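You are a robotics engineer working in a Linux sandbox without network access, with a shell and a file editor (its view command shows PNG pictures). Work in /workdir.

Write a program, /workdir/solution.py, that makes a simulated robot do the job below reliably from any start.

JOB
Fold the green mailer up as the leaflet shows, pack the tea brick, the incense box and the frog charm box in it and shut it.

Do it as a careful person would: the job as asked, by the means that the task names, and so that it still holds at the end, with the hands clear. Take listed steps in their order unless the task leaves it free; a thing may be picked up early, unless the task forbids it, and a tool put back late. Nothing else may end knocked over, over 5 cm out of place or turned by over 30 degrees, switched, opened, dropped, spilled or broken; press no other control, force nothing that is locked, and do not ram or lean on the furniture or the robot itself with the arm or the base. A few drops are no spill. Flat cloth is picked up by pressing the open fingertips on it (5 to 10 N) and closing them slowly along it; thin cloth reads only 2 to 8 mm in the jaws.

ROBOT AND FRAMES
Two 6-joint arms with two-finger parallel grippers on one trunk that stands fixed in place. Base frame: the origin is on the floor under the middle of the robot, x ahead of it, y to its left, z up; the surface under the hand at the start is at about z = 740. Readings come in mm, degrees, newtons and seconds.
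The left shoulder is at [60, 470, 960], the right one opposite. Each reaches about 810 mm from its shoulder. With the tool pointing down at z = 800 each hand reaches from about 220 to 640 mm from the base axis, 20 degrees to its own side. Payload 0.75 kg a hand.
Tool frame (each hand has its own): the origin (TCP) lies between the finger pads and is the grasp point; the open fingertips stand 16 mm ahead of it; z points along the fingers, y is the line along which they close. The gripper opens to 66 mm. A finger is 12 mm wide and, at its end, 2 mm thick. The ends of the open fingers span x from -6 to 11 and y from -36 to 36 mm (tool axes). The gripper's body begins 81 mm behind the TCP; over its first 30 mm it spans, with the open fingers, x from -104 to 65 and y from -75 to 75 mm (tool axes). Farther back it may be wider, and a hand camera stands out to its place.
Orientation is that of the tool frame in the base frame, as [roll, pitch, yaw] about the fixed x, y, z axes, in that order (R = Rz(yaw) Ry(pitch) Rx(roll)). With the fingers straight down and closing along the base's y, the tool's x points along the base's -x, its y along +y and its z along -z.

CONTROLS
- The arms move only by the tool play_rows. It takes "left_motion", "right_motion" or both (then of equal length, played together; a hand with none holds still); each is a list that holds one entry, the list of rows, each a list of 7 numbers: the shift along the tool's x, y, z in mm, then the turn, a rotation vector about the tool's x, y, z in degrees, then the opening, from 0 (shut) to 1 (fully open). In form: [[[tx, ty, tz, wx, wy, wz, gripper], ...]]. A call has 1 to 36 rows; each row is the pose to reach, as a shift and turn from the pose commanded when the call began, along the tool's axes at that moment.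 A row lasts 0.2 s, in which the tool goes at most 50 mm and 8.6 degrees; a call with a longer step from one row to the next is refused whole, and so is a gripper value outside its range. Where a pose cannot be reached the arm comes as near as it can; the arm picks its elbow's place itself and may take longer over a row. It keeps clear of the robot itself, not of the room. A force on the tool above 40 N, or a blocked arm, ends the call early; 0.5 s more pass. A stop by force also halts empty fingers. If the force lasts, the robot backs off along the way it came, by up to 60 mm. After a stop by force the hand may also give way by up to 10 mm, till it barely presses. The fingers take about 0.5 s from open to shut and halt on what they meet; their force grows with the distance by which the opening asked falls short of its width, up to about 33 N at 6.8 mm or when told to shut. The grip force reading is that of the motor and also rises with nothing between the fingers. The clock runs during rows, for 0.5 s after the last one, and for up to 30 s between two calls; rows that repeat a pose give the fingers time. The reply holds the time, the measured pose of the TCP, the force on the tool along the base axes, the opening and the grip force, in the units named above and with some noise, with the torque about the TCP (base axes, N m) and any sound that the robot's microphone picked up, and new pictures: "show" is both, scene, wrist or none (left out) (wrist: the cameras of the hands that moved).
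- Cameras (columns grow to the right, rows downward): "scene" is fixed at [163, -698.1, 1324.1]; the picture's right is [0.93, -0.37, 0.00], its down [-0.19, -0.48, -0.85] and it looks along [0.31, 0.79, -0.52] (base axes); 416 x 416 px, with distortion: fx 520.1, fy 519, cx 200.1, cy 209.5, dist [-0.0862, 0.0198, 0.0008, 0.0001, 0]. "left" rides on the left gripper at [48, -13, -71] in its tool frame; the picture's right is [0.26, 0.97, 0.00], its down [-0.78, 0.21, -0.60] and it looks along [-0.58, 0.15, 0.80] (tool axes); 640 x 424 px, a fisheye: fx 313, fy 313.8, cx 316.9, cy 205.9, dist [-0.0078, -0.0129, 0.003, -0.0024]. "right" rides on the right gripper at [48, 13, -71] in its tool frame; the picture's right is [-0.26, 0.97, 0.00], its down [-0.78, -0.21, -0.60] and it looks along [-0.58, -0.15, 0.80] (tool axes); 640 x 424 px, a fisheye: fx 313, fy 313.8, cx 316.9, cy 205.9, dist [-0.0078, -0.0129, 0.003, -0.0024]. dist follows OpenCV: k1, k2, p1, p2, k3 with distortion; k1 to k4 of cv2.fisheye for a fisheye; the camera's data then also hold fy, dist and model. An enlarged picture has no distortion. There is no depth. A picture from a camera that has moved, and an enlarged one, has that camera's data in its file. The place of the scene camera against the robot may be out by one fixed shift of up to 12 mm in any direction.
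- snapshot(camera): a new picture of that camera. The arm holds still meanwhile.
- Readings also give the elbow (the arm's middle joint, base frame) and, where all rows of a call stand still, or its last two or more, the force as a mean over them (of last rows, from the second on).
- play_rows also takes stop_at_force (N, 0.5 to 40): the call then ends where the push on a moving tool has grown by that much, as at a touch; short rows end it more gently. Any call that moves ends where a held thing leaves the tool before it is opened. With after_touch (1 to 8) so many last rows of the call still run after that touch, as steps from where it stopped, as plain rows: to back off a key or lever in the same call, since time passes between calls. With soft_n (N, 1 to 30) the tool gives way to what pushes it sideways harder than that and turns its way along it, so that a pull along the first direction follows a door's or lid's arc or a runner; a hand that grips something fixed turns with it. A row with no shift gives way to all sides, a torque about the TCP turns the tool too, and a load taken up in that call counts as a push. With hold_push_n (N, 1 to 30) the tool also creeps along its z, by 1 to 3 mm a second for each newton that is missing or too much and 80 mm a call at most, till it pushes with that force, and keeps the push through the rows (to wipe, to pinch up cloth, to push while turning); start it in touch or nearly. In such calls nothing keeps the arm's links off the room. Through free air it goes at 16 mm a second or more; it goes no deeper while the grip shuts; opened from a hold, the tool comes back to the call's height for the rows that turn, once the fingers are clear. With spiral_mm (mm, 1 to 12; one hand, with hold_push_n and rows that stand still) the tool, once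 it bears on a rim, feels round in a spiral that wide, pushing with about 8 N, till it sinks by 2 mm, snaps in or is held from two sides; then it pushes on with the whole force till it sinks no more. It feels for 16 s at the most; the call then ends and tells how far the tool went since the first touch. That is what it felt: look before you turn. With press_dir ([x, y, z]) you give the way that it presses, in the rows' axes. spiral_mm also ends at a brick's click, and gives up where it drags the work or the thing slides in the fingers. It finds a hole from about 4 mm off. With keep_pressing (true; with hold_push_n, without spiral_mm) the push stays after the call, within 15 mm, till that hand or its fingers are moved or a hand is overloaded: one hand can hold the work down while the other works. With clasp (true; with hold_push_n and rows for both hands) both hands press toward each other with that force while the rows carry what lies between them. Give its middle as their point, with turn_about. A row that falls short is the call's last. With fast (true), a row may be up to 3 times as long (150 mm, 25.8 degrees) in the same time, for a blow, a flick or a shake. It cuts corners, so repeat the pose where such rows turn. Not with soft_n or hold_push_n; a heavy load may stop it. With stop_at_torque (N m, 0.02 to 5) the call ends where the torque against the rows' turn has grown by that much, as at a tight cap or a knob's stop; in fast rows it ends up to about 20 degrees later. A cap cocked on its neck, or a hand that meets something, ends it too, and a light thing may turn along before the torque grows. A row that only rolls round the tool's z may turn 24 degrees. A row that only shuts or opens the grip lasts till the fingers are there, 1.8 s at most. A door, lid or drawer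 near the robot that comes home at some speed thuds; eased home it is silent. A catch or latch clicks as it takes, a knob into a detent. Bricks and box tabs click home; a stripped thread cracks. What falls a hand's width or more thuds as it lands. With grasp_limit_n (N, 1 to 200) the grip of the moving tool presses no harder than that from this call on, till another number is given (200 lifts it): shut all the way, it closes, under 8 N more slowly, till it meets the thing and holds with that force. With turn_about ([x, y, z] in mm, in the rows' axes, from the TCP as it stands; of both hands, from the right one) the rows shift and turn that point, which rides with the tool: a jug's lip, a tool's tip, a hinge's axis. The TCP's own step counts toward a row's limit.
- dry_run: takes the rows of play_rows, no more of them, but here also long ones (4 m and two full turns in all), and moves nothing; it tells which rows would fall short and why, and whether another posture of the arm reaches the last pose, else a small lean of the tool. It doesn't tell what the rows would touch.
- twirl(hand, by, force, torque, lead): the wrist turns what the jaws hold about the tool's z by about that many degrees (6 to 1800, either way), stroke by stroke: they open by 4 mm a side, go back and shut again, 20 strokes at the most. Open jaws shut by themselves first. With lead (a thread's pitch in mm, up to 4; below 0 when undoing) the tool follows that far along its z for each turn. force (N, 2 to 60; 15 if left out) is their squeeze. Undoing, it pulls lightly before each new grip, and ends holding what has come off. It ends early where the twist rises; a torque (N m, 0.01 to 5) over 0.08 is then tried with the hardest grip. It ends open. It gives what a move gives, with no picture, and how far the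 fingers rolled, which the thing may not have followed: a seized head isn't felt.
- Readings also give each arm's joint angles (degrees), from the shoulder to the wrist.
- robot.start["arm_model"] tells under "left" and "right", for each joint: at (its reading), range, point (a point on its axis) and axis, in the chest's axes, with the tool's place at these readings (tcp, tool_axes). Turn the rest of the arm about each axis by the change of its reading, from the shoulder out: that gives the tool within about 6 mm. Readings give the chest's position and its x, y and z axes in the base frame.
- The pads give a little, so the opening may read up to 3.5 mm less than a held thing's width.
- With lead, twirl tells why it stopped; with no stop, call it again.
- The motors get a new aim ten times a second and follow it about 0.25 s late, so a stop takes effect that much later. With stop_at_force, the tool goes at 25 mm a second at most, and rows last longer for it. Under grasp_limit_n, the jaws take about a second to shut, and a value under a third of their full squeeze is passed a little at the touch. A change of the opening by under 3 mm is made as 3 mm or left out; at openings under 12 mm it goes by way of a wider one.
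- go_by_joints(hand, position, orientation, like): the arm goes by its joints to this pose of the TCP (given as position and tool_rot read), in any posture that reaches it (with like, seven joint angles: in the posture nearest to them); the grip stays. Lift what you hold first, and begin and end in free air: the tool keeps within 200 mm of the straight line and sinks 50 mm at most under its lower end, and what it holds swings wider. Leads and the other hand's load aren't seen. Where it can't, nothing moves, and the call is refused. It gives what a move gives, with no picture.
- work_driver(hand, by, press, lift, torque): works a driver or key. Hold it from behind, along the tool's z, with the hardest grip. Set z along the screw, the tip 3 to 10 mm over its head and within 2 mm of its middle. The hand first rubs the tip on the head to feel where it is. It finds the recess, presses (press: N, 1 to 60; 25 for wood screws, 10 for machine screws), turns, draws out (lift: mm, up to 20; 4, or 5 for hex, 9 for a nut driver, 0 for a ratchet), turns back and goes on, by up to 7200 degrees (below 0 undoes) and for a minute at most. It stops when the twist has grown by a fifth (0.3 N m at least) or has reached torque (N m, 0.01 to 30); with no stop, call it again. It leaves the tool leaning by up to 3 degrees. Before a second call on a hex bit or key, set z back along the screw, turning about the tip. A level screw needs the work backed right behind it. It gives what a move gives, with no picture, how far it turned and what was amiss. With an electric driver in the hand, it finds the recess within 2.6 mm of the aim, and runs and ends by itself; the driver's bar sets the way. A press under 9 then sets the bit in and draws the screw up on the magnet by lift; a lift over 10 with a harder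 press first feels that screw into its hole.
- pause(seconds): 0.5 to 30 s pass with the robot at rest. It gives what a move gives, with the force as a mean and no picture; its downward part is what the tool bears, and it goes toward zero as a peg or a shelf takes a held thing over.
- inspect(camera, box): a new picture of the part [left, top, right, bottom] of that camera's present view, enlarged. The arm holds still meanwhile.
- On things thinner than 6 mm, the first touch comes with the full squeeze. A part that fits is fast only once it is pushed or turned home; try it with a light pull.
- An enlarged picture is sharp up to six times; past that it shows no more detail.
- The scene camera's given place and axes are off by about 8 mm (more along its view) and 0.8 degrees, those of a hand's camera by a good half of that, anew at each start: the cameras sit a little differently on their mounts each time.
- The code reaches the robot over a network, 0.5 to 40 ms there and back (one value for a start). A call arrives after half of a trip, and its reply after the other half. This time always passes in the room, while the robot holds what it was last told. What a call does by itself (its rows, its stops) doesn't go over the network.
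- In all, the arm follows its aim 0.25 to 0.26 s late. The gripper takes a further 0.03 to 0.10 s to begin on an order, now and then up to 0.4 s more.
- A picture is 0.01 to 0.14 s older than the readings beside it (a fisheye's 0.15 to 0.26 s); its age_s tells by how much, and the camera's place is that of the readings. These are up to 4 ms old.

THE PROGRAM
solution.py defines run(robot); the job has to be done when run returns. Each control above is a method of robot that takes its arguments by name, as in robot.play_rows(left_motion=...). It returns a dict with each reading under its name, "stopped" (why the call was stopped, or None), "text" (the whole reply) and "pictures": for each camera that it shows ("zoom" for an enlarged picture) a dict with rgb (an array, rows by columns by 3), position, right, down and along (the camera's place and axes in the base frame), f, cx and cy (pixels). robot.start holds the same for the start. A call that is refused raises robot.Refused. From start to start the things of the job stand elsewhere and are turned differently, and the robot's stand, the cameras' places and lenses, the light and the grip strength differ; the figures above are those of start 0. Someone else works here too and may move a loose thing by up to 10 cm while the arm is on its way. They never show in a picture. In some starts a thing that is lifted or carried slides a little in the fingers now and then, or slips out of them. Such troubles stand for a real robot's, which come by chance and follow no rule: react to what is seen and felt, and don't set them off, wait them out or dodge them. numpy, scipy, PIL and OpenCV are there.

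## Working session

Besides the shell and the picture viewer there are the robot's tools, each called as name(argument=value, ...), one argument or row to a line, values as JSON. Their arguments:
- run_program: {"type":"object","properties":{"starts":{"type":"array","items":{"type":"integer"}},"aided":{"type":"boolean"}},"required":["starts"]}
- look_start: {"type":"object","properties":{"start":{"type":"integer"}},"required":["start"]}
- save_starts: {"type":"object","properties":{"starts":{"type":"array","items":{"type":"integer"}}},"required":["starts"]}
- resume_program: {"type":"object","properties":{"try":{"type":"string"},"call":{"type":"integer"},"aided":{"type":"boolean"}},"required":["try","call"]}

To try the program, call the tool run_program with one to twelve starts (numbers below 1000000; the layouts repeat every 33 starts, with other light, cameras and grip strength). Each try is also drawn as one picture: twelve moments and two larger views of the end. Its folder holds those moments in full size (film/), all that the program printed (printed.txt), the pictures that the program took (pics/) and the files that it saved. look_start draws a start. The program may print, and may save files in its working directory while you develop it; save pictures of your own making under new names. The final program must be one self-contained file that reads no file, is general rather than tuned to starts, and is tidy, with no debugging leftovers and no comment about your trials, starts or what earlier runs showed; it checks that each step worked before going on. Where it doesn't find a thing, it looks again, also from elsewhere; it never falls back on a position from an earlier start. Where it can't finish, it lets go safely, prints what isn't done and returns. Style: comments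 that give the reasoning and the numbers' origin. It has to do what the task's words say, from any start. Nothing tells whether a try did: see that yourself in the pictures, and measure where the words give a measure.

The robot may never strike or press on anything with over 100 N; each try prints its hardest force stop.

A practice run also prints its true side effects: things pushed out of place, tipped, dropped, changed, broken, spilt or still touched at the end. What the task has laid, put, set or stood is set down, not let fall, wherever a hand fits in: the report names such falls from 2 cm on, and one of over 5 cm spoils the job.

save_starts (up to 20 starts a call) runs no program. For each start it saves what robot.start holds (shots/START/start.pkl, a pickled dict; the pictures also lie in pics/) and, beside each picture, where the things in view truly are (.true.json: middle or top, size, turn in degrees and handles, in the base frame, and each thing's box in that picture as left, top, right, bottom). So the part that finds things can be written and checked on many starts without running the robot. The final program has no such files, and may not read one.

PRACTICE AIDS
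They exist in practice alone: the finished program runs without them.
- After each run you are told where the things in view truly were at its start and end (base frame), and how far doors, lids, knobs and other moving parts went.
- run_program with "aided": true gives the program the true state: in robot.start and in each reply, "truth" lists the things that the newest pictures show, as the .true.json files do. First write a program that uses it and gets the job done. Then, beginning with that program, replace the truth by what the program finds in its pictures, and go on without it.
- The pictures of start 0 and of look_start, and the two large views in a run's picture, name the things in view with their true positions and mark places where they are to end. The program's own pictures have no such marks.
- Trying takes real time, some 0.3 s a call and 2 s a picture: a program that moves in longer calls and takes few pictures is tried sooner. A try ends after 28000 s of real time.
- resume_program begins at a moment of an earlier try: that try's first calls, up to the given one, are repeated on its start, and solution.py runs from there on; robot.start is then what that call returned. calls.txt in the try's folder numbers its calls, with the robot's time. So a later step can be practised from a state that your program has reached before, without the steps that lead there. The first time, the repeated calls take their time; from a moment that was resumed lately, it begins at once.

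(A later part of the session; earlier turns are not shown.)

```bash
cd /workdir/src; cat e_move.py f_job.py
```

```text
# ---------------------------------------------------------------------------------------------------------------
# Moving the hands

class Pose:
    """A hand's pose in the mailer's frame: the point midway between the fingertips, the tool's axes, the opening
    (0 to 1) and the force that the hand is to exert."""

    def __init__(self, at, axes, grip=0., push=NONE):
        self.at, self.axes, self.grip, self.push = np.array(at, float), axes, grip, np.array(push, float)

    def moved(self, step=NONE, **changes):
        return Pose(**{**vars(self), 'at': self.at + step, **changes})

    def turned(self, point, vector):
        spin = turn(vector)
        return Pose(point + spin @ (self.at - point), spin @ self.axes, self.grip, self.push)


def finger_at(point, axes, toward, grip=1., push=NONE):
    """The pose that puts the end of one finger's pad at `point`: the finger that the other lies `toward` from."""
    return Pose(point + axes[:, 1] * np.sign(axes[:, 1] @ toward) * 33 * grip, axes, grip, push)


def through(pose_for, *keys):
    """Poses for numbers that go from key to key, by 6 at the most at a time."""
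    keys = np.array(keys, float)
    between = [a + k * (b - a) for a, b in zip(keys, keys[1:]) for k in steps(0, 1, 6 / max(*np.abs(b - a), 6))]
    return [pose_for(*numbers) for numbers in (keys[0], *between)]


class Hands:
    """Moves the two hands. Poses are written for the left hand and side; face(-1) mirrors them for the right."""

    PARK = vec(5, -25, 125, 0, 75, 0)  # joints: folded up high over the arm's own side
    PACE = vec(2.2, 2.2, 1.6, .9, 1, .8) / 6  # rows per degree of each joint: about 25 mm a row at the hand

    def __init__(self, robot):
        self.robot = robot
        self.arms = {1: Arm(robot.start, 'left'), -1: Arm(robot.start, 'right')}
        self.mailer, self.things, self.locked = None, {}, set()  # locked: the sides whose tabs have clicked
        self.earlier = []  # the other shapes and places that the mailer may have kept since the last look
        self.creases = list(CREASES)  # those that can still move
        self.packed = []
        self.station = None  # where the mailer is to lie for the step at hand
        self.stirred = True  # whether a hand has moved since the last look
        self.items = [Item(*item) for item in ITEMS]
        self.face(1)

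    def face(self, side):
        self.side, self.mirror = side, np.diag([1., side, 1.])
        self.own, self.other = self.arms[side], self.arms[-side]

    def call(self, control, **arguments):
        reply = getattr(self.robot, control)(**arguments)
        for arm in self.arms.values():
            arm.read(reply)
        if re.search('heard:.*click', reply['text']):
            self.locked.add(self.side)
        self.stirred |= control != 'snapshot'
        return reply

    def photo(self, arm):
        picture = developed(self.call('snapshot', camera=arm.name)['pictures'][arm.name])
        return arm, arm.q.copy(), picture

    @property
    def frame(self):
        return rz(self.mailer.yaw) @ self.mirror

    def to_base(self, pose):
        axes = self.frame @ pose.axes @ self.mirror
        return self.mailer.origin + self.frame @ pose.at - axes @ TIP, axes

    def pose_of(self, arm, q):
        tcp, axes = arm.pose(q)
        return Pose(self.frame.T @ (tcp + axes @ TIP - self.mailer.origin), self.frame.T @ axes @ self.mirror,
                    arm.grip, self.frame.T @ arm.push)

    def where(self, arm):
        return self.pose_of(arm, arm.q)

    def aim(self, arm):
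        return self.pose_of(arm, arm.goal)

    def by_joints(self, arm, q):
        tcp, axes = arm.chain(q)[:2]
        self.call('go_by_joints', hand=arm.name, position=tcp.tolist(), like=np.insert(q, 2, 0).tolist(),
                  orientation=Rotation.from_matrix(axes).as_euler('xyz', degrees=True).tolist())
        arm.sent = q

    def anchor(self, arm, q=None):
        """Rows count from the pose last commanded, which is unknown at first and after a stop. A move by joints
        makes it known: to the command q, or else to where the arm stands."""
        if q is None:
            arm.goal, arm.push = arm.q.copy(), NONE
        try:
            self.by_joints(arm, arm.command(arm.q, 0) if q is None else q)
        except self.robot.Refused:
            arm.sent = arm.command(arm.q, 0)

    def track(self, arm, poses, speed=15, spin=5, q=None):
        """Rows (joints, opening, force) along straight lines through the poses, from the arm's goal or from q."""
        last, q = (self.aim(arm), arm.goal) if q is None else (poses[0], q)
        rows = []
        for pose in poses:
            change = turn_of(last.axes.T @ pose.axes)
            for k in steps(0, 1, 1 / max(1, norm(pose.at - last.at) / speed, norm(change) / spin)):
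                between = Pose(last.at + k * (pose.at - last.at), last.axes @ turn(k * change))
                nearby = [p for p in arm.postures(*self.to_base(between)) if np.abs(p - q).max() < 45]
                if not nearby:
                    raise Trouble(f'the {arm.name} hand cannot reach {between.at.round()}')
                q = nearby[0]
                rows.append((q, last.grip + k * (pose.grip - last.grip),
                             self.frame @ (last.push + k * (pose.push - last.push))))
            last = pose
        return rows

    def play(self, tracks, slips=True, **options):
        """Plays rows for one or both arms ({arm: rows}), after checking that the hands miss each other."""
        count = max(map(len, tracks.values())) + 3  # the last rows let the arms settle
        tracks = {arm: rows + rows[-1:] * (count - len(rows)) for arm, rows in tracks.items()}
        for k in range(count - 3):
            states = [tracks[arm][k] if arm in tracks else (arm.goal, arm.grip) for arm in self.arms.values()]
            left, right = [(*arm.pose(state[0]), state[1]) for arm, state in zip(self.arms.values(), states)]
            if hand_distance(*left, hand_points(*right)) < 3:
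                raise Trouble('the hands would meet')
        commands = {}
        for arm, rows in tracks.items():
            commands[arm], since, heading, still = [(arm.sent, arm.grip)], arm.goal.copy(), np.zeros(6), 0
            for q, grip, arm.push in rows:
                # Friction opposes the way that each joint goes. At rest it fades, and a lead kept up against it
                # would turn into some 10 N on whatever the hand touches.
                still = still + 1 if np.allclose(q, arm.goal, atol=1e-3) else 0
                went = np.abs(q - since) > .05
                heading[went], since[went], arm.goal = np.sign(q - since)[went], q[went], q
                heading *= still < 2
                commands[arm].append((arm.command(q, heading), grip))
        # A row may go 50 mm and 8.6 degrees; longer ones are split, for both arms alike.
        rows = {arm: [] for arm in tracks}
        for k in range(count):
            ends = [(*arm.chain(c[k][0])[:2], *arm.chain(c[k + 1][0])[:2]) for arm, c in commands.items()]
            parts = max(1, *(max(norm(b - a) / 45, norm(turn_of(m.T @ n)) / 8) for a, m, b, n in ends))
            for arm, c in commands.items():
                rows[arm] += [(c[k][0] + s * (c[k + 1][0] - c[k][0]), c[k + 1][1]) for s in steps(0, 1, 1 / parts)]
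        first, count = 0, len(rows[arm])
        while first < count:
            motions = {}
            for arm in rows:
                start, axes = arm.chain(arm.sent)[:2]
                motion = []
                for arm.sent, arm.grip in rows[arm][first:first + 36]:
                    tcp, tool = arm.chain(arm.sent)[:2]
                    motion.append(np.r_[axes.T @ (tcp - start), turn_of(axes.T @ tool), np.clip(arm.grip, 0, 1)].tolist())
                motions[arm.name + '_motion'] = [motion]
            try:
                reply = self.call('play_rows', **motions, **options)
            except self.robot.Refused as refusal:
                reply = {'stopped': str(refusal), 'text': ''}
            slipped = re.search(r'row (\d+).*held thing left', reply['text'])
            first += int(slipped[1]) if slipped else 36
            if slipped and slips:
                # Card that gives way between the fingers counts as a lost grasp, which slackens both arms.
                first = min(first, count - 1)
                for arm in sorted(self.arms.values(), key=lambda arm: arm in rows):
                    self.anchor(arm, rows[arm][first - 1][0] if arm in rows else arm.sent)
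            elif reply['stopped'] or 'short' in reply['text']:
                for arm in self.arms.values():
                    self.anchor(arm)
                    arm.grip = 0 if arm.load else arm.gap / 66
                raise Trouble(f'a move was cut short: {reply["stopped"] or "out of reach"}')

    def go(self, arm, *poses, speed=15, spin=5, **options):
        self.play({arm: self.track(arm, poses, speed, spin)}, **options)

    def go_both(self, own, other, speed=15, spin=5):
        self.play({arm: self.track(arm, poses, speed, spin) for arm, poses in ((self.own, own), (self.other, other))})

    def obstacles(self, arm, without=()):
        """Points on all that the arm has to miss: the mailer, the other things and the other arm."""
        other = self.arms[-arm.sign]
        elbow, wrist = other.chain(other.goal)[2][2:4]
        clouds = [hand_points(*other.pose(other.goal), other.grip), *self.things.values()]
        clouds += [np.linspace(elbow, wrist, 15) + 30 * way for way in (X, -X, UP, -UP)]
        return np.vstack(clouds + ([self.mailer.cloud(without)] if self.mailer else []))

    def room(self, arm, q, grip, cloud):
        """The hand's distance from the nearest obstacle, from the table and from what surrounds the work."""
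        tcp, axes = arm.pose(q)
        points = hand_points(tcp, axes, grip)
        return min(hand_distance(tcp, axes, grip, cloud), deck_distance(points) - 8, points[:, 2].min() - TABLE,
                   leaflet_distance(points) + 15, clutter_distance(points) + 15)

    def route(self, arm, goal, grips):
        """Joints, a row apart, that lead to the goal through free air. Two trees of ways are grown from the two ends
        toward random postures till they meet; then corners are cut. Only near a tight end may the way be tight."""
        cloud, ends, dice = self.obstacles(arm), (arm.goal, goal), np.random.default_rng(0)
        rooms = [self.room(arm, end, grip, cloud) for end, grip in zip(ends, grips)]

        def rows_apart(a, b):
            return np.abs((b - a) * self.PACE).max(-1)

        def leg(a, b):
            """The part of the straight way that is free, and whether that is all of it."""
            way = [a + k * (b - a) for k in steps(0, 1, 1 / max(rows_apart(a, b), 1))]
            for k, q in enumerate(way):
                spans = [rows_apart(q, end) for end in ends]
                need = min(25, *(room - .3 * min(abs(room), 25) + 2.5 * max(span - 1, 0) for room, span in zip(rooms, spans)))
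                grip = grips[np.argmin(spans)] if min(spans) < 3 else max(grips)
                if arm.margin(q) < 1 or q[2] - arm.kink < 15 or self.room(arm, q, grip, cloud) < need:
                    return way[:k], False
            return way, True

        def grow(tree, target):
            way = tree[np.argmin(rows_apart(np.array([way[-1] for way in tree]), target))]
            more, whole = leg(way[-1], target)
            tree += [way + more[:k + 1] for k in range(len(more))]
            return way + more, whole

        trees = [[[end]] for end in ends]
        for k in range(600):
            near = (ends[k % 2], self.PARK)[k % 6 > 3]
            first, _ = grow(trees[k % 2], near + dice.normal(size=6) * (k > 1) * dice.uniform(1, 12) / self.PACE)
            second, met = grow(trees[1 - k % 2], first[-1])
            if met:
                rest, way = (first + second[-2::-1])[::1 - 2 * (k % 2)], [arm.goal]
                while len(rest) > 1:
                    cuts = ((n, *leg(rest[0], rest[n])) for n in range(len(rest) - 1, 1, -2))
                    n, more, _ = next((cut for cut in cuts if cut[2]), (1, rest[1:2], True))
                    way, rest = way + more, rest[n:]
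                return way[1:]
        raise Trouble(f'no free way for the {arm.name} hand')

    def swing(self, arm, q, grip):
        """Goes to the joints q through free air."""
        if np.allclose(arm.goal, q) and arm.grip == grip:
            return
        way, jump = self.route(arm, q, (arm.grip, grip)), False
        grips = np.interp(range(len(way)), (min(2, len(way) / 2 - 2), max(len(way) - 4, len(way) / 2 - 1)), (arm.grip, grip))
        # Rows cannot take the wrist through its stretched posture, so those parts are done by joints.
        for stretched, part in itertools.groupby(zip(way, grips, [NONE] * len(way)), key=lambda row: abs(row[0][4]) < 15):
            part = list(part)
            if jump:
                self.by_joints(arm, part[0][0])
                arm.goal = part[0][0]
            if not stretched:
                self.play({arm: part})
            jump = stretched

    def rehearse(self, arm, poses):
        """The best posture for a stroke: degrees to spare along it, and its rows."""
        best = (0, None)
        for q in arm.postures(*self.to_base(poses[0])):
            try:
                rows = self.track(arm, poses, 25, 10, q)
            except Trouble:
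                continue
            best = max(best, (min(arm.ease(row[0]) for row in rows), rows), key=lambda option: option[0])
        return best

    def approach(self, arm, poses):
        """Goes to the first of the poses, in the posture that suits the whole stroke."""
        ease, rows = self.rehearse(arm, poses)
        if ease < 15:
            raise Trouble(f'the {arm.name} hand cannot make its stroke')
        self.swing(arm, rows[0][0], poses[0].grip)

    def park(self, arm):
        self.swing(arm, self.PARK, arm.grip)

    def sweep(self, arm, poses):
        """Points on all that the hand passes through in a stroke."""
        rows = self.rehearse(arm, poses)[1]
        if not rows:
            raise Trouble(f'the {arm.name} hand cannot make its stroke')
        points = np.vstack([hand_points(*arm.pose(q), grip) for q, grip, _ in rows])
        return points[np.unique(np.floor(points / 11), axis=0, return_index=True)[1]]

    def free_poses(self, arm, points, hand, card):
        """Poses of the shut hand on any of the points, the best first: easy, upright, and well clear of the clouds
        of the other hand (the robot itself refuses to come within some 20 mm) and of the card."""
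        options = []
        for yaw, lean, way in itertools.product(range(0, 360, 30), (0, 12, 24, 34, 42), range(0, 360, 30)):
            axes = upright(yaw, lean * cos(way), lean * sin(way))
            for rank, point in enumerate(points if lean or not way else []):
                pose = Pose((*point, CARD), axes)
                at = self.to_base(pose)
                ease = max(map(arm.ease, arm.postures(*at)), default=0)
                body = BODY_POINTS @ at[1].T + at[0]
                if min(ease, deck_distance(body), leaflet_distance(body) + 20, body[:, 2].min() - TABLE) < 22:
                    continue
                room = min(hand_distance(*at, 0, card), 16)
                room = min(room, hand_distance(*at, 0, hand) - 14) if room > 1 else 0
                if room > 1 and hand_distance(*at, 0, hand) > 19:
                    options.append((room + .2 * min(ease, 40) - .1 * lean - 2 * rank, pose))
        return [pose for _, pose in sorted(options, key=lambda option: -option[0])]

# ---------------------------------------------------------------------------------------------------------------
# The job

class Job(Hands):
    # Joints from which a hand sees the blank. They differ as much as they can, so that the views tell the
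    # errors of the arm's joints apart from those of the camera's mount.
    SURVEY = [(45, 5, 100, 0, 65, -20), (69, 39, 59, -36, 85, -112), (39, 54, 42, 9, 90, -144), (26, 30, 98, 51, 77, -43),
              (28, 1, 142, 70, 54, -42), (38, 21, 128, 149, 30, 75), (74, 45, 58, -13, 85, 76), (60, 5, 95, 0, 75, 40)]
    # From here a hand sees the whole mailer past its open fingers, and is out of the other's way.
    WATCH = (14, 5, 120, 66, 67, 18)
    # From the first of these it sees most of its own half of the table, and from the others all of that from nearer.
    SEARCH = [(42, -26, 120, -4, 51, 129), (39, 2, 114, 20, 34, 130), (27, 19, 92, 31, 56, 73), (30, 17, 74, 6, 101, 11),
              (42, 25, 75, -23, 78, -130), (36, 18, 104, -45, 59, -124), (21, 2, 122, -43, 37, -113)]

    def survey(self):
        """Looks at the flat blank from many postures, which places it and calibrates both arms against it."""
        for arm in self.arms.values():
            self.anchor(arm)
        self.park(self.arms[-1])
        for _ in range(3):
            views = []
            for arm in self.arms.values():
                for q in self.SURVEY + [self.SEARCH[0], self.WATCH]:
                    self.swing(arm, vec(*q), 1)
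                    views.append(self.photo(arm))
                self.park(arm)
            mailer, _ = search_blank([arm.camera(picture, q) for arm, q, picture in views])
            mailer, agreeing = fit_arms(views, mailer)
            if agreeing >= 6:
                self.mailer = mailer
                return self.learn_watch(views[len(self.SURVEY) + 1::len(views) // 2])
        raise Trouble('the flat mailer was not found')

    def learn_watch(self, views):
        """The calibration leaves up to 3 mm in any one posture. For the one used most, that is taken out too."""
        for arm, q, picture in views:
            picture = arm.camera(picture, q)
            change = fit_camera(picture, self.mailer, (10, 5, 3, 3))
            arm.watch_error = np.zeros(6) if change is None else change
            arm.other_green = Sight(shifted(picture, arm.watch_error), self.mailer).other_green()
```

```bash
cd /workdir/src; cat g_fold.py | head -270
```

```text
    # -- Helpers for all steps. Panels are named as for the left side: 1 is the own side, -1 the other.

    def key(self, name):
        return name if isinstance(name, str) else (name[0], name[1] * self.side)

    def fold(self, *names):
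        return sum(self.mailer.folds[self.key(name)] for name in names)

    def shaped(self, shape):
        return self.mailer.changed({self.key(name): fold for name, fold in shape.items()})

    def expect(self, shape):
        self.mailer, self.earlier = self.shaped(shape), [self.mailer, *self.earlier]

    def placed(self, name, changes=()):
        return folded({**{panel: self.fold(panel) for panel in PANELS}, **dict(changes)})[name]

    def spot(self, name, point, changes=()):
        """Where a point of the flat blank's panel is, with the given creases changed."""
        axes, shift = self.placed(name, changes)
        return axes @ point + shift

    def riding(self, name, pose, changes=()):
        """A pose given against the flat blank's panel, carried along with it."""
        axes, shift = self.placed(name, changes)
        return Pose(axes @ pose.at + shift, axes @ pose.axes, pose.grip, axes @ pose.push)

    def standing(self, without=()):
        """Points on whatever stands up from the table, save the named panels and items."""
        cloud = np.vstack([self.mailer.cloud([self.key(name) for name in without]),
                           *(points for name, points in self.things.items() if name not in without)])
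        return cloud[cloud[:, 2] > TABLE + 8]

    def is_free(self, arm, stroke, need=6):
        """Whether the arm can make the stroke at ease, and without touching anything that stands."""
        ease, rows = self.rehearse(arm, stroke)
        cloud = self.obstacles(arm)
        cloud = cloud[cloud[:, 2] > TABLE + 8]
        return ease > 15 and all(hand_distance(*arm.pose(q), grip, cloud) > need for q, grip, _ in rows)

    def clearance(self, arm, stroke, cloud, avoid=np.zeros((0, 3))):
        """The least room in a stroke: at the joints, from deck, leaflet and table, from the cloud, and from the
        space that the other hand needs. Each is counted so that 15 is just enough."""
        room, rows = self.rehearse(arm, stroke)
        if room < 16:
            return room - 100
        for q, grip, _ in rows[::2]:
            at = arm.pose(q)
            points = hand_points(*at, grip)
            room = min(room, deck_distance(points) + 5, leaflet_distance(points) + 30,
                       points[-len(BODY_POINTS):, 2].min() - TABLE + 10,
                       hand_distance(*at, grip, cloud) + 12, hand_distance(*at, grip, avoid) - 8)
        return room

    def ranked(self, arm, strokes, without=PANELS, avoid=np.zeros((0, 3))):
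        """The strokes {(look, lean aside, ...): parts}, those first that leave the arm most room. They may touch the
        panels in `without`."""
        cloud = self.standing(without)
        scores = {stance: min(self.clearance(arm, sum(parts, []), cloud, avoid), 32) - abs(stance[1]) / 5
                  for stance, parts in strokes.items()}
        order = sorted(scores, key=scores.get, reverse=True)
        self.report('choose', order[0], scores[order[0]])
        return [strokes[stance] for stance in order if stance == order[0] or scores[stance] > 8]

    def lift_off(self, arm, step=None):
        """Takes the force off, then the hand away: back along its fingers, unless told otherwise."""
        pose = self.aim(arm).moved(push=NONE)
        step = -50 * pose.axes[:, 2] if step is None else step
        self.go(arm, pose)
        self.go(arm, pose.moved(step / 5), pose.moved(step), speed=10)

    def let_go(self, arm):
        held = self.aim(arm).moved(push=NONE)
        if arm.gap > 1:
            self.go(arm, held, held, *[held.moved(grip=max(arm.grip, .45))] * 3, grasp_limit_n=200)
        self.lift_off(arm)

    def stand_back(self, arm):
        self.swing(arm, vec(*self.WATCH), 1)

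    def hands_off(self):
        for arm in self.arms.values():
            if arm.push.any():
                self.let_go(arm)
        for arm in self.arms.values():
            self.stand_back(arm)

    def press(self, arm, force):
        """Leans on what lies under the hand."""
        arm.goal = arm.q.copy()
        self.play({arm: [(arm.goal, arm.grip, -k * force * UP) for k in (.5, 1)]})
        if abs(arm.force[2] - force) > 4:
            self.play({arm: [(arm.goal, arm.grip, arm.push + np.clip(arm.force[2] - force, -8, 8) * UP)]})
        self.report('press', (self.frame.T @ arm.force).round())

    def bear_down(self, arm, down, force):
        """Comes down through three poses, the last part slowly, and presses."""
        self.approach(arm, down)
        self.go(arm, down[1], speed=10)
        self.go(arm, down[2], speed=2)
        self.press(arm, force)

    def check_hold(self, *pictures):
        """A hand that takes hold drags the mailer a little; more than that means that it has missed."""
        was = self.mailer
        self.locate(*pictures)
        if not self.other.push.any() or norm(self.mailer.origin - was.origin) > 15 or abs(wrap(self.mailer.yaw - was.yaw)) > 8:
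            raise Trouble('the mailer is not where it was')

    def pin(self, points, stroke, shapes=(), force=24, stay=False):
        """The other hand pins the mailer to the table, at one of the points where it is clear of the own hand's
        stroke and of the shapes that the card will take. Returns whether there was such a place."""
        card = np.vstack([self.standing(), *(self.shaped(shape).cloud() for shape in shapes)])
        spot = self.mailer.origin + self.frame @ vec(*points[0], CARD)
        card = card[(card[:, 2] > TABLE + 8) & (np.linalg.norm(card - spot, axis=1) > 14)]
        hand, held = self.sweep(self.own, stroke), self.aim(self.other)
        if held.push.any() and any(norm(held.at - (*point, CARD)) < 12 for point in points):
            if hand_distance(*self.to_base(held), 0, card) > 6 and hand_distance(*self.to_base(held), 0, hand) > 22:
                return True
        for pose in self.free_poses(self.other, points, hand, card)[:40]:
            for arm in self.arms.values():
                if arm.push.any():
                    self.let_go(arm)
            if not stay:
                self.stand_back(self.own)
            down = [pose.moved(-height * pose.axes[:, 2]) for height in (50, 12, 0)]
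            if self.is_free(self.other, down[:2], 1):
                self.report('pin', pose.at, pose.axes[:, 2], hand_distance(*self.to_base(pose), 0, card))
                self.bear_down(self.other, down, force)
                if not stay:
                    self.check_hold()
                return True
        return False

    def prepare(self, strokes, points, shapes=(), without=PANELS, force=24, pinned=None):
        """Takes the best of the own hand's strokes for which the other can pin the mailer (during its first `pinned`
        parts, or all), and goes to its start. Returns its parts."""
        for parts in self.ranked(self.own, strokes, without)[:5]:
            if self.pin(points, sum(parts[:pinned], []), shapes, force):
                self.approach(self.own, sum(parts, []))
                return parts
        raise Trouble('no place to hold the mailer')

    def sliding_poses(self, side):
        """Poses in which a hand can press on its side of the mailer, each with its merit."""
        if self.fold('back') < 5:
            places, heading, per_lean = [(along, 115) for along in (0, 40, 85, 170)], -self.mailer.yaw, .1
        else:
            rise = np.cumsum([0] + [self.fold((name, side)) for name, _ in SIDE_CREASES])
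            places = [(0, out) for out, creases in ((175, 3), (148, 1), (125, 1), (50, 0), (10, 0)) if rise[creases] < 5]
            heading, per_lean = 0, 0
        return [((out - along) / 100 + per_lean * lean, Pose((along, out * side, CARD + 1), rz(heading) @ upright(look, ahead, lean * side)))
                for (along, out), look, lean, ahead in itertools.product(places, range(0, 360, 30), (0, 12, 24), (0, -12))]

    def slide(self, x, y, yaw):
        """Both hands press on the mailer and slide it to a new place. They turn with it unless it is flat."""
        self.hands_off()
        self.face(1)
        step, spin = self.frame.T @ (vec(x, y, TABLE) - self.mailer.origin), wrap(yaw - self.mailer.yaw)
        shares = np.r_[0, steps(0, 1, 1 / max(norm(step) / 8, abs(spin) / 2.5, 1))]
        twist, strokes = spin * (self.fold('back') >= 5), []
        for arm in (self.own, self.other):
            options, cloud = [], self.obstacles(arm)
            for merit, pose in self.sliding_poses(arm.sign):
                stroke = [pose.moved(at=rz(spin * k) @ pose.at + step * k, axes=rz(twist * k) @ pose.axes) for k in shares]
                moments = [self.to_base(stroke[k]) for k in (0, len(stroke) // 2, -1)]
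                room = min(28, *(max(map(arm.ease, arm.postures(*at)), default=0) for at in moments))
                if room > 15:
                    # The blank may overhang the table's near edge, so it is pressed only where it is sure to lie.
                    room = min(room, hand_distance(*moments[0], pose.grip, cloud[cloud[:, 2] > TABLE + pose.at[2] + 4]) + 12,
                               *(min(deck_distance(hand_points(*at, 0)), at[0][0] - TABLE_EDGE + 5) for at in moments))
                if room > 15:
                    options.append((room + merit, stroke))
            for _, stroke in sorted(options, key=lambda option: -option[0]):
                path = [stroke[0].moved(10 * UP - 50 * stroke[0].axes[:, 2]), *stroke]
                if self.rehearse(arm, path)[0] > 15 and self.is_free(arm, [path[0], path[1].moved(8 * UP)], 3):
                    break
            else:
                raise Trouble('the mailer lies out of reach')
            self.report('slide', stroke[0].at, stroke[0].axes[:, 2])
            strokes.append(stroke)
            self.approach(arm, path)
        self.go_both(*([s[0].moved(9 * UP)] for s in strokes), speed=10)
        self.go_both(*([s[0].moved(-2 * UP), s[0].moved(push=-13 * UP)] for s in strokes), speed=2)
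        # The table's friction would hold the soft arms back: it is fed forward.
        self.go_both(*([b.moved(push=arm.push + 5 * (b.at - a.at) / max(norm(b.at - a.at), 1)) for a, b in zip(s, s[1:])]
                       for s, arm in zip(strokes, self.arms.values())))
        self.peek('slid')
        self.go_both(*([s[-1].moved(push=-6 * UP), s[-1], s[-1], s[-1].moved(-60 * s[-1].axes[:, 2])] for s in strokes), speed=8)
        self.expect({'x': x, 'y': y, 'yaw': yaw})

    def tow(self, x, y, yaw):
        """Once the ears are out of the way, one hand leads the mailer by its front wall: it slides under 1 N."""
        self.hands_off()
        self.face(-1 if 1 in self.locked else 1)
        self.hold_front(np.zeros((0, 3)), force=1)
        step, spin = self.frame.T @ (vec(x, y, TABLE) - self.mailer.origin), self.side * wrap(yaw - self.mailer.yaw)
        self.go(self.other, self.aim(self.other).turned(NONE, spin * UP).moved(step), speed=6, spin=2)
        self.peek('towed')
        self.expect({'x': x, 'y': y, 'yaw': yaw})
        self.let_go(self.other)

    # -- Raising panels that lie flat

    def rim(self, flap, angle, height=0.):
        """The flap's edge, on its outer face, with the creases bent by `angle` in all."""
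        return self.spot(flap.panel, vec(*flap.edge, height), dict.fromkeys(flap.creases, angle / len(flap.creases)))

    def scoop(self, flap, top, hold, preload):
        """Lifts a flap that lies flat. One finger is set on the table beside its cut edge, and the jaws press it
        against that edge with a limited force, so that friction carries the edge up."""
        arm, way, first = self.own, flap.way, max(self.fold(*flap.creases), 0)

        def rise(angle):
            return self.rim(flap, angle, CARD / 2) - self.rim(flap, first, CARD / 2)

        beside = self.rim(flap, first) * (1, 1, 0) + 7 * way
        path = [60 * UP, NONE, rise(top / 2), rise(top), rise(top) + 40 * UP]
        stroke, = self.prepare({stance: [[finger_at(beside + step, flap.tool(stance, 10), -way) for step in path]]
                                for stance in STANCES}, hold)
        self.go(arm, stroke[1].moved(12 * UP), speed=10)
        self.go(arm, stroke[1].moved(-UP), speed=2)
        self.press(arm, 8)
        # The leaning jaw climbs as it closes, and would slip off the top of the edge: it is kept pressed down.
        holder, start = self.aim(self.other), self.aim(arm).moved(grip=0)
        touch = min(3, .4 * preload)
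        self.go(arm, *[start.moved(push=-10 * UP - touch * way * k) for k in (0, 0, 0, .5, 1, 1, 1)], grasp_limit_n=touch)
        if arm.gap < 30:
            raise Trouble('the finger missed the edge')
        start = start.moved(-(66 - arm.gap) / 2 * sin(10) * UP)
        # The table holds the blank with only a quarter of the holder's force, so the holder pushes back.
        self.go(self.other, holder.moved(push=holder.push + .6 * preload * way))
        self.go(arm, *[start.moved(push=-10 * UP - preload * way * k) for k in (.5, .75, 1, 1)], grasp_limit_n=.5 * preload)
        self.peek('loaded')
        lever = norm(rise(first + 60))
        angles = first + np.cumsum(np.minimum(np.arange(60) / 2, 4)) * 57.3 / lever  # a gentle start, then 4 mm a row
        self.go(arm, *(start.moved(rise(a), push=min((a - first) / 4, preload / 5) * flap.along(a + 90) - preload * flap.along(.6 * a))
                       for a in [*angles[angles < top], top]))
        self.peek('up')
        self.go_both([self.aim(arm).moved(push=NONE, grip=1)] * 3, [holder])
        self.go(arm, stroke[-1], speed=10, grasp_limit_n=200)
        self.expect(dict.fromkeys(flap.creases, set_after(top) / len(flap.creases)))

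    def behind(self, flap, look, angle, lean, depth, grip):
        """A finger behind the flap, its tip `depth` past the edge. Till the flap leans away from the finger, its
        edge bears on the finger's face: the pad, or with the jaws shut the flank, which tapers by 25 degrees."""
        face = 90 - lean + (0 if grip else 25)
        tip = self.rim(flap, angle) - depth * flap.along(max(face, angle))
        tip[2] = max(tip[2], 6)
        return finger_at(tip, flap.tool(look, lean), -flap.way, grip)

    def cam(self, flap, stance, angles, leans, depth, grip):
        """Poses that take a raised flap through the angles by its edge. `leans` pairs angles with the hand's lean."""
        poses = [self.behind(flap, stance, a, np.interp(a, *leans), depth, grip) for a in angles]
        start = poses[0].moved(11 * flap.way)
        return [start.moved(50 * UP + 14 * flap.way), start, *poses]

    def arc(self, flap, stance, keys, grip=0):
        """Poses of a fingertip on a flap's outer face, through keys of distance from the crease, angle and lean."""
        crease = PANELS[flap.creases[0]][2]
        hinge = vec(*flap.edge, CARD / 2) * (1 - np.abs(flap.way)) + crease * flap.way
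        keys = np.array(keys, float)
        keys = [keys[0]] + [a + k * (b - a) for a, b in zip(keys, keys[1:]) for k in steps(0, 1, 5 / max(abs(b - a)[1], 5))]
        return [finger_at(hinge + radius * flap.along(angle) + 2.5 * flap.along(angle - 90), flap.tool(stance, lean),
                          -flap.way, grip) for radius, angle, lean in keys]

    def push_over(self, flap, hold, stances, stroke_for, forces=()):
        """Bends a wall over with the stroke, in the stance that suits it best, pressing it down before the way back."""
        there, back = self.prepare({stance: stroke_for(stance) for stance in stances}, hold,
                                   [dict.fromkeys(flap.creases, a) for a in steps(0, 165 if forces else 90, 15)])
```

```bash
cd /workdir/src; sed -n 271,502p g_fold.py
```

```text
        self.go(self.own, *there, speed=12)
        self.peek('there')
        for force in forces:
            self.go(self.own, *[there[-1].moved(push=-k * force * UP) for k in (.8, 1, 1)])
            self.peek(force)
        self.go(self.own, *back, speed=12)
        self.expect(dict.fromkeys(flap.creases, 85))

    def lift_by(self, flap, crease, give, top, holds, last_lean):
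        """Pinches a raised flap and pulls the panels that it hangs on up by it, about `crease`. That gives by some
        degrees already while the flap is stood up."""
        arm, first = self.own, self.fold(*flap.creases) - 10
        shares = np.maximum([self.fold(name) for name in flap.creases], 1)
        angles = [self.fold(crease) + give, *steps(self.fold(crease) + give, top, 5)]
        leans = np.interp(angles, (0, top / 2, top), (10, 5, last_lean))
        shapes = [{crease: a, **dict(zip(flap.creases, (90 - lean - a) * shares / shares.sum()))} for a, lean in zip(angles, leans)]
        grasp = vec(*flap.edge, CARD / 2) - 24 * flap.way

        def strokes(stance):
            grab = self.cam(flap, stance, [first, *steps(first, 80, 4)], [(30, 80), (22, 10)], 24, .7)
            return grab, [Pose(self.spot(flap.panel, grasp, shape), flap.tool(stance, lean)) for shape, lean in zip(shapes, leans)]
        grab, pull = self.prepare({stance: strokes(stance) for stance in STANCES}, holds[0], pinned=1)
        self.go(arm, *grab[1:], speed=10)
        self.peek('cam')
        self.go(arm, *[finger_at(pull[0].at + 1.5 * flap.way, pull[0].axes, -flap.way, g) for g in (.6, .5, .4, .3, .2, .1, 0, 0)])
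        self.expect(shapes[0])
        self.peek('pinched')
        if not .8 < arm.gap < 6:
            raise Trouble('the flap is not in the jaws')
        if not self.pin(holds[1], pull, shapes[::3], stay=True):
            raise Trouble('no place to hold the mailer')
        self.go(arm, *pull, speed=12)
        self.peek('pulled')
        rest = pull[int(len(pull) * .6)]
        self.go(arm, *pull[:int(len(pull) * .6):-1], rest, rest.moved(grip=.8), rest.moved(grip=.8))
        self.go(arm, rest.moved(60 * UP, grip=.8))
        self.expect({**{name: shapes[0][name] / 2 for name in flap.creases}, crease: set_after(top)})

    # -- The front and back walls and their ears

    def raise_back(self):
        flap = Flap(['back'], 'back', (LID, -35))
        over = [(56, min(self.fold('back') - 5, 70), 62), (56, 75, 56), (56, 100, 35), (58, 135, 10), (59, 158, 0)]

        def stroke(stance):
            poses = self.arc(flap, stance, over)
            away = [poses[0].moved(vec(90, 0, 30)), poses[0].moved(vec(40, 0, 0))]
            return away + poses, poses[::-1] + away[::-1]
        self.push_over(flap, [(0, -145), (0, -152)], itertools.product((0, 45, -45, 90, -90, 112, -112), (0, 12, 24, 34)), stroke, (16, 23, 29))

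    def raise_front(self):
        flap = Flap(['front'], 'front', (-117.8, -55))
        first = self.fold('front') - 10

        def stroke(stance):
            leans = [(60, 110, 135, 165), (12, 18, 28, 35)]
            lift = self.cam(flap, stance, [first, *steps(first, first + 12, 2), *steps(first + 12, 100, 4)], leans, 14, 1)
            over = [(54, 104, 18), (57, 135, 28), (58, 158, 35)]
            back = self.arc(flap, stance, over[::-1] + [(54, 70, 18)], .45)
            return lift + self.arc(flap, stance, over, .45), back + [back[-1].moved(60 * UP)]
        self.push_over(flap, [(0, -145), (10, -152)], STANCES, stroke, (16, 23, 29))

    def fold_ear(self, wall, top):
        """Sweeps an ear in with the shut hand, which lies well over to pass under the lid's wing. The push ends low
        on the ear, where it has little leverage to bend the wall back."""
        arm, ear, way = self.own, (wall + ' ear', 1), PANELS[wall][1][0]
        first = min(self.fold(ear) - 25, -35)

        def stroke(look, leans, headings):
            poses = []
            for angle in [first, *steps(first, top, 6)]:
                shape = {ear: angle, wall: np.interp(angle, (-10, 50, 100, 150), (self.fold(wall), 85, 78, 68))}
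                point = vec(way * (WALL + np.interp(angle, (80, 140), (27, 15))), EAR + 33, -2)
                axes = upright(look, 0, np.interp(angle, (60, top), leans))
                poses.append(Pose(self.spot(ear, point, shape), rz(way * np.interp(angle, (0, 70, top), headings)) @ axes))
            leave = poses[:-int((top - 65) / 6):-1]
            start = poses[0].moved(15 * way * X)  # well behind the ear, or the finger's flank would catch its edge
            return [start.moved(-60 * start.axes[:, 2]), start, *poses], leave + [leave[-1].moved(vec(0, 40, 40))]
        ends = {'back': [((55, 55), (-25, 5, 30)), ((55, 55), (-15, 10, 35))],
                'front': [((45, 35), (-8, 5, 25)), ((40, 25), (0, 15, 35))]}[wall]
        push, leave = self.prepare({(look, 0, *end): stroke(look, *end) for look in range(0, 360, 30) for end in ends},
                                   BASE_POINTS + [(0, -125)], without=['front', 'back', ear], force=19)
        self.go(arm, *push, speed=10)
        self.peek('in')
        self.go(arm, *leave)
        self.expect({ear: set_after(top), wall: min(self.fold(wall), 70)})

    def stand_back_wall(self, side):
        """Folding the ears has bent the back wall out again: a push on the lid's wing stands it up."""
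        self.face(side)
        first = self.fold('back') - 12

        def stroke(stance):
            axes = rz(-28) @ upright(stance[0], 0, 60 + stance[1] / 2)
            poses = [Pose(self.spot(('wing', 1), vec(WALL + 112, 116, -2), {'back': a}), axes) for a in [first, *steps(first, 96, 4)]]
            return [poses[0].moved(-50 * axes[:, 2]), *poses], [poses[-6], poses[-6].moved(-50 * axes[:, 2])]
        self.push_over(Flap(['back'], 'back', (LID, 0)), BASE_POINTS + [(0, -125)], itertools.product(range(0, 360, 30), ASIDE), stroke)

    # -- The side walls

    def hold_front(self, avoid, depth=17, force=10):
        """The other hand pinches the front wall, stands it up and bears down on it, which holds the whole box. The
        wall is kept 2 degrees short of upright: at 1 degree past, it jams the strip that tops a side wall."""
        arm, first = self.other, self.fold('front')

        def stroke(look, aside):
            # As far out as the finger's flank, which widens by 25 degrees, still misses the side wall.
            y = -74 - depth * sin(aside) / cos(aside) + (3 + .47 * depth / cos(aside)) / cos(aside)

            def at(angle, grip=0.):
                pose = Pose((-117.8 + depth, y, CARD / 2), ry(-90) @ upright(look, 0, aside), grip)
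                return self.riding('front', pose, {'front': angle})
            enter = at(first, .45)
            return [enter.moved(-45 * enter.axes[:, 2]), enter, at(first), at(first)], [at(a) for a in [first, *steps(first, 88, 3)]]
        strokes = {(look, 0, aside): stroke(look, aside) for look in (90, -90) for aside in (-25, -33, -40, -46)}
        enter, pull = self.ranked(arm, strokes, ['front'], avoid)[0]
        self.approach(arm, enter + pull)
        self.go(arm, *enter, speed=10)
        self.go(arm, *pull, *[pull[-1].moved(push=-force * UP)] * 2, speed=4)
        self.expect({'front': 88})
        self.peek('front held')
        self.check_hold()

    def over_side(self, y, z, lean, x, clear, force):
        """The inner finger's tip at (y, z), and the outer one at x, `clear` of the upright side wall or as wide as it
        goes."""
        axes = turn(-6 * Y) @ upright(180 + max(lean, 0), 0, lean)  # turned, or the wrist would meet its stop
        across, jaws = vec(0, SIDE + CARD / 2 + clear - y, 68 - z), axes[:, 1] * np.sign(axes[1, 1])
        gap = np.clip(max(across @ jaws, across[1] / jaws[1]), 0, 66)
        return finger_at(vec(x - gap * jaws[0], y, z), axes, Y, gap / 66, -force * Y)

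    def on_top_fold(self, side, top, depth, lean, force, slant):
        """The shut hand's flank, `depth` from the tip, on the fold over the side wall. It pushes down along that
        wall, or by `slant` further inward."""
        fold = self.spot(('top', 1), vec(-18, INNER, 0), zip(SIDE_CREASES, (side, top)))
        tip = fold - depth * vec(0, sin(lean), cos(lean)) + (1.5 + depth / 2) * vec(0, cos(lean), -sin(lean))
        axes = turn(-6 * Y) @ upright(180 + 1.3 * max(lean, 0), 0, lean)  # turned, or the wrist would meet its stop
        return Pose(tip, axes, 0, -force * vec(0, cos(side - slant), sin(side - slant)))

    def crease_stroke(self):
        """Of the two creases over a side wall, the one that gives first takes most of the bend, but the tab goes home
        only if both have been square. So the flank of the hand bears on the very fold between them: across the
        upright wall to crack the first crease, then along the leaning wall to iron it over."""
        side, top, inner = (self.fold(name) for name in SIDE_CREASES)
        iron = [(55, 80, 16, -28, 20, -4), (42, 100, 16, -31, 22, -8), (42, 100, 16, -31, 22, -8), (46, 60, 16, -25, 0, 0)]
        if top > 42:  # it has been ironed before
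            rise, iron = [self.on_top_fold(side - 5, top, 16, -25, 0, 0)], [(side, top, 16, -25, 0, 0), (side, 85, 16, -25, 22, 0), *iron[1:]]
        else:
            rise = through(self.on_top_fold, (side - 5, top, 14, 26, 0, 0), (65, 3, 16, 26, 0, 0), (90, 3, 18, 0, 2, 70))
            iron = [(90, 3, 18, 0, 2, 70), (90, 22, 17, -10, 19, 70), (90, 45, 16, -22, 20, 62), (90, 40, 16, -22, 1, 62),
                    (62, 36, 16, -25, 0, 5), (61, 50, 16, -25, 14, 5), *iron]
        iron = through(self.on_top_fold, *iron)
        return [rise[0].moved(vec(0, 42, 75)), rise[0].moved(42 * Y), *rise], iron + [iron[-1].moved(vec(0, 25, 15)), iron[-1].moved(vec(0, 25, 60))]

    def roll_stroke(self):
        """The open hand sweeps in above the ears till its outer finger has the side wall upright; only then can the inner
        wall pass the ears. The inner finger takes it round, low down, or the tab would jam on the floor."""
        sweep = through(self.over_side, (148, 77, 26, -26, 150, 0), (90, 77, 26, -26, 90, 0), (60, 77, 31, -26, 30, 0),
                        (42, 77, 31, -26, 3, 2), (42, 77, 31, -26, -1.5, 5))
        keys = [(-6, 39, 31, -26, 5), (10, 41, 14, -26, 5), (26, 44, -3, -24, 3), (45, 50, -5, -15, 1), (75, 59, -5, -6, 0),
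                (88, 59, -5, -4, 0)]
        arc = [(81.5 - 2.5 * sin(a) - reach * cos(a), 69 + 2.5 * cos(a) - reach * sin(a), lean, x, -1.5, force)
               for a, reach, lean, x, force in keys]
        return [sweep[0].moved(60 * UP), *sweep], through(self.over_side, *arc)

    def stays_rolled(self):
        """A side wall that has sprung back is seen edge on from the watch posture, so the hand also looks down from
        where it is. What is rolled in cannot be seen, but only that keeps the side wall upright."""
        rolled = dict(zip(SIDE_CREASES, (90, 90, 90)))
        self.expect(dict(zip(SIDE_CREASES, (50, 50, 60))))
        self.expect(rolled)
        self.earlier = self.earlier[:1]
        self.check_hold(self.picture(self.own))
        if self.fold(('side', 1)) > 75:
            self.mailer = self.shaped(rolled)
            return True
        self.locked.discard(self.side)
        return False

    def roll_over(self):
        """Rolls the inner wall over, squeezes it to the side wall and presses both down."""
        arm, (rise, iron), (sweep, arc), holder = self.own, self.crease_stroke(), self.roll_stroke(), self.aim(self.other)
        self.approach(arm, rise + iron + sweep + arc)
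        self.go(arm, *rise, speed=10)
        for part, tag in ((iron, 'ironed'), (sweep, 'stood'), (arc[:9], 'rolled'), (arc[9:], 'over')):
            rows = self.track(arm, part, 15)
            back = [(self.other.goal, 0, self.frame @ holder.push - .75 * push * (1, 1, 0)) for _, _, push in rows]
            self.play({arm: rows, self.other: back})
            self.peek(tag)
        clamp = Pose((-2, 85, 14), turn(-6 * Y) @ upright(180))
        self.go(arm, arc[-1].moved(grip=0), arc[-1].moved(grip=0), clamp, clamp)
        for squeeze, forces in ((10, (10, 18, 24, 24)), (19, (12, 22, 29, 29))):
            if self.side not in self.locked:
                self.go(arm, clamp, clamp, *(clamp.moved(push=-force * UP) for force in forces), grasp_limit_n=squeeze)
                self.peek('down')
                self.go(arm, clamp, clamp)
        self.go(arm, *(clamp.moved(grip=grip) for grip in (.2, .3, .4, .5, .5)), grasp_limit_n=200)
        self.lift_off(arm, 90 * UP)

    def press_home(self):
        """Presses on top of the rolled wall till its tab clicks."""
        arm, top = self.own, Pose((0, 83, 70), turn(-12 * Y) @ upright(180, 0, 8))
        self.approach(arm, [top.moved(40 * UP), top])
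        self.go(arm, top.moved(10 * UP))
        self.go(arm, top, speed=2)
        for force in (12, 21, 27):
            self.go(arm, *[top.moved(push=-force * UP)] * 2)
            self.peek(force)
            if force > 20 and self.side in self.locked:
                break
        self.lift_off(arm)

    def roll_side(self, last_try):
        if not self.other.push.any() or self.aim(self.other).at[2] < 30:
            self.hands_off()
            self.locate()
            stroke = sum(self.crease_stroke() + self.roll_stroke(), [])
            self.hold_front(self.sweep(self.own, stroke + [stroke[-1].moved(90 * UP, grip=.5)]), force=14)
        if self.fold(('side', 1)) < 75:
            self.locked.discard(self.side)
            self.roll_over()
            if not self.stays_rolled():
                return
        self.press_home()
        # A wall that stays through press after press is home, even if its click went unheard.
        if self.stays_rolled() and (self.side in self.locked or last_try):
            hidden = [*SIDE_CREASES, ('front ear', 1), ('back ear', 1)]
            self.mailer = self.shaped(dict.fromkeys([*hidden, 'front', 'back'], 90))
            self.creases = [name for name in self.creases if name not in map(self.key, hidden)]
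            self.locked.add(self.side)
            self.let_go(self.other)
```

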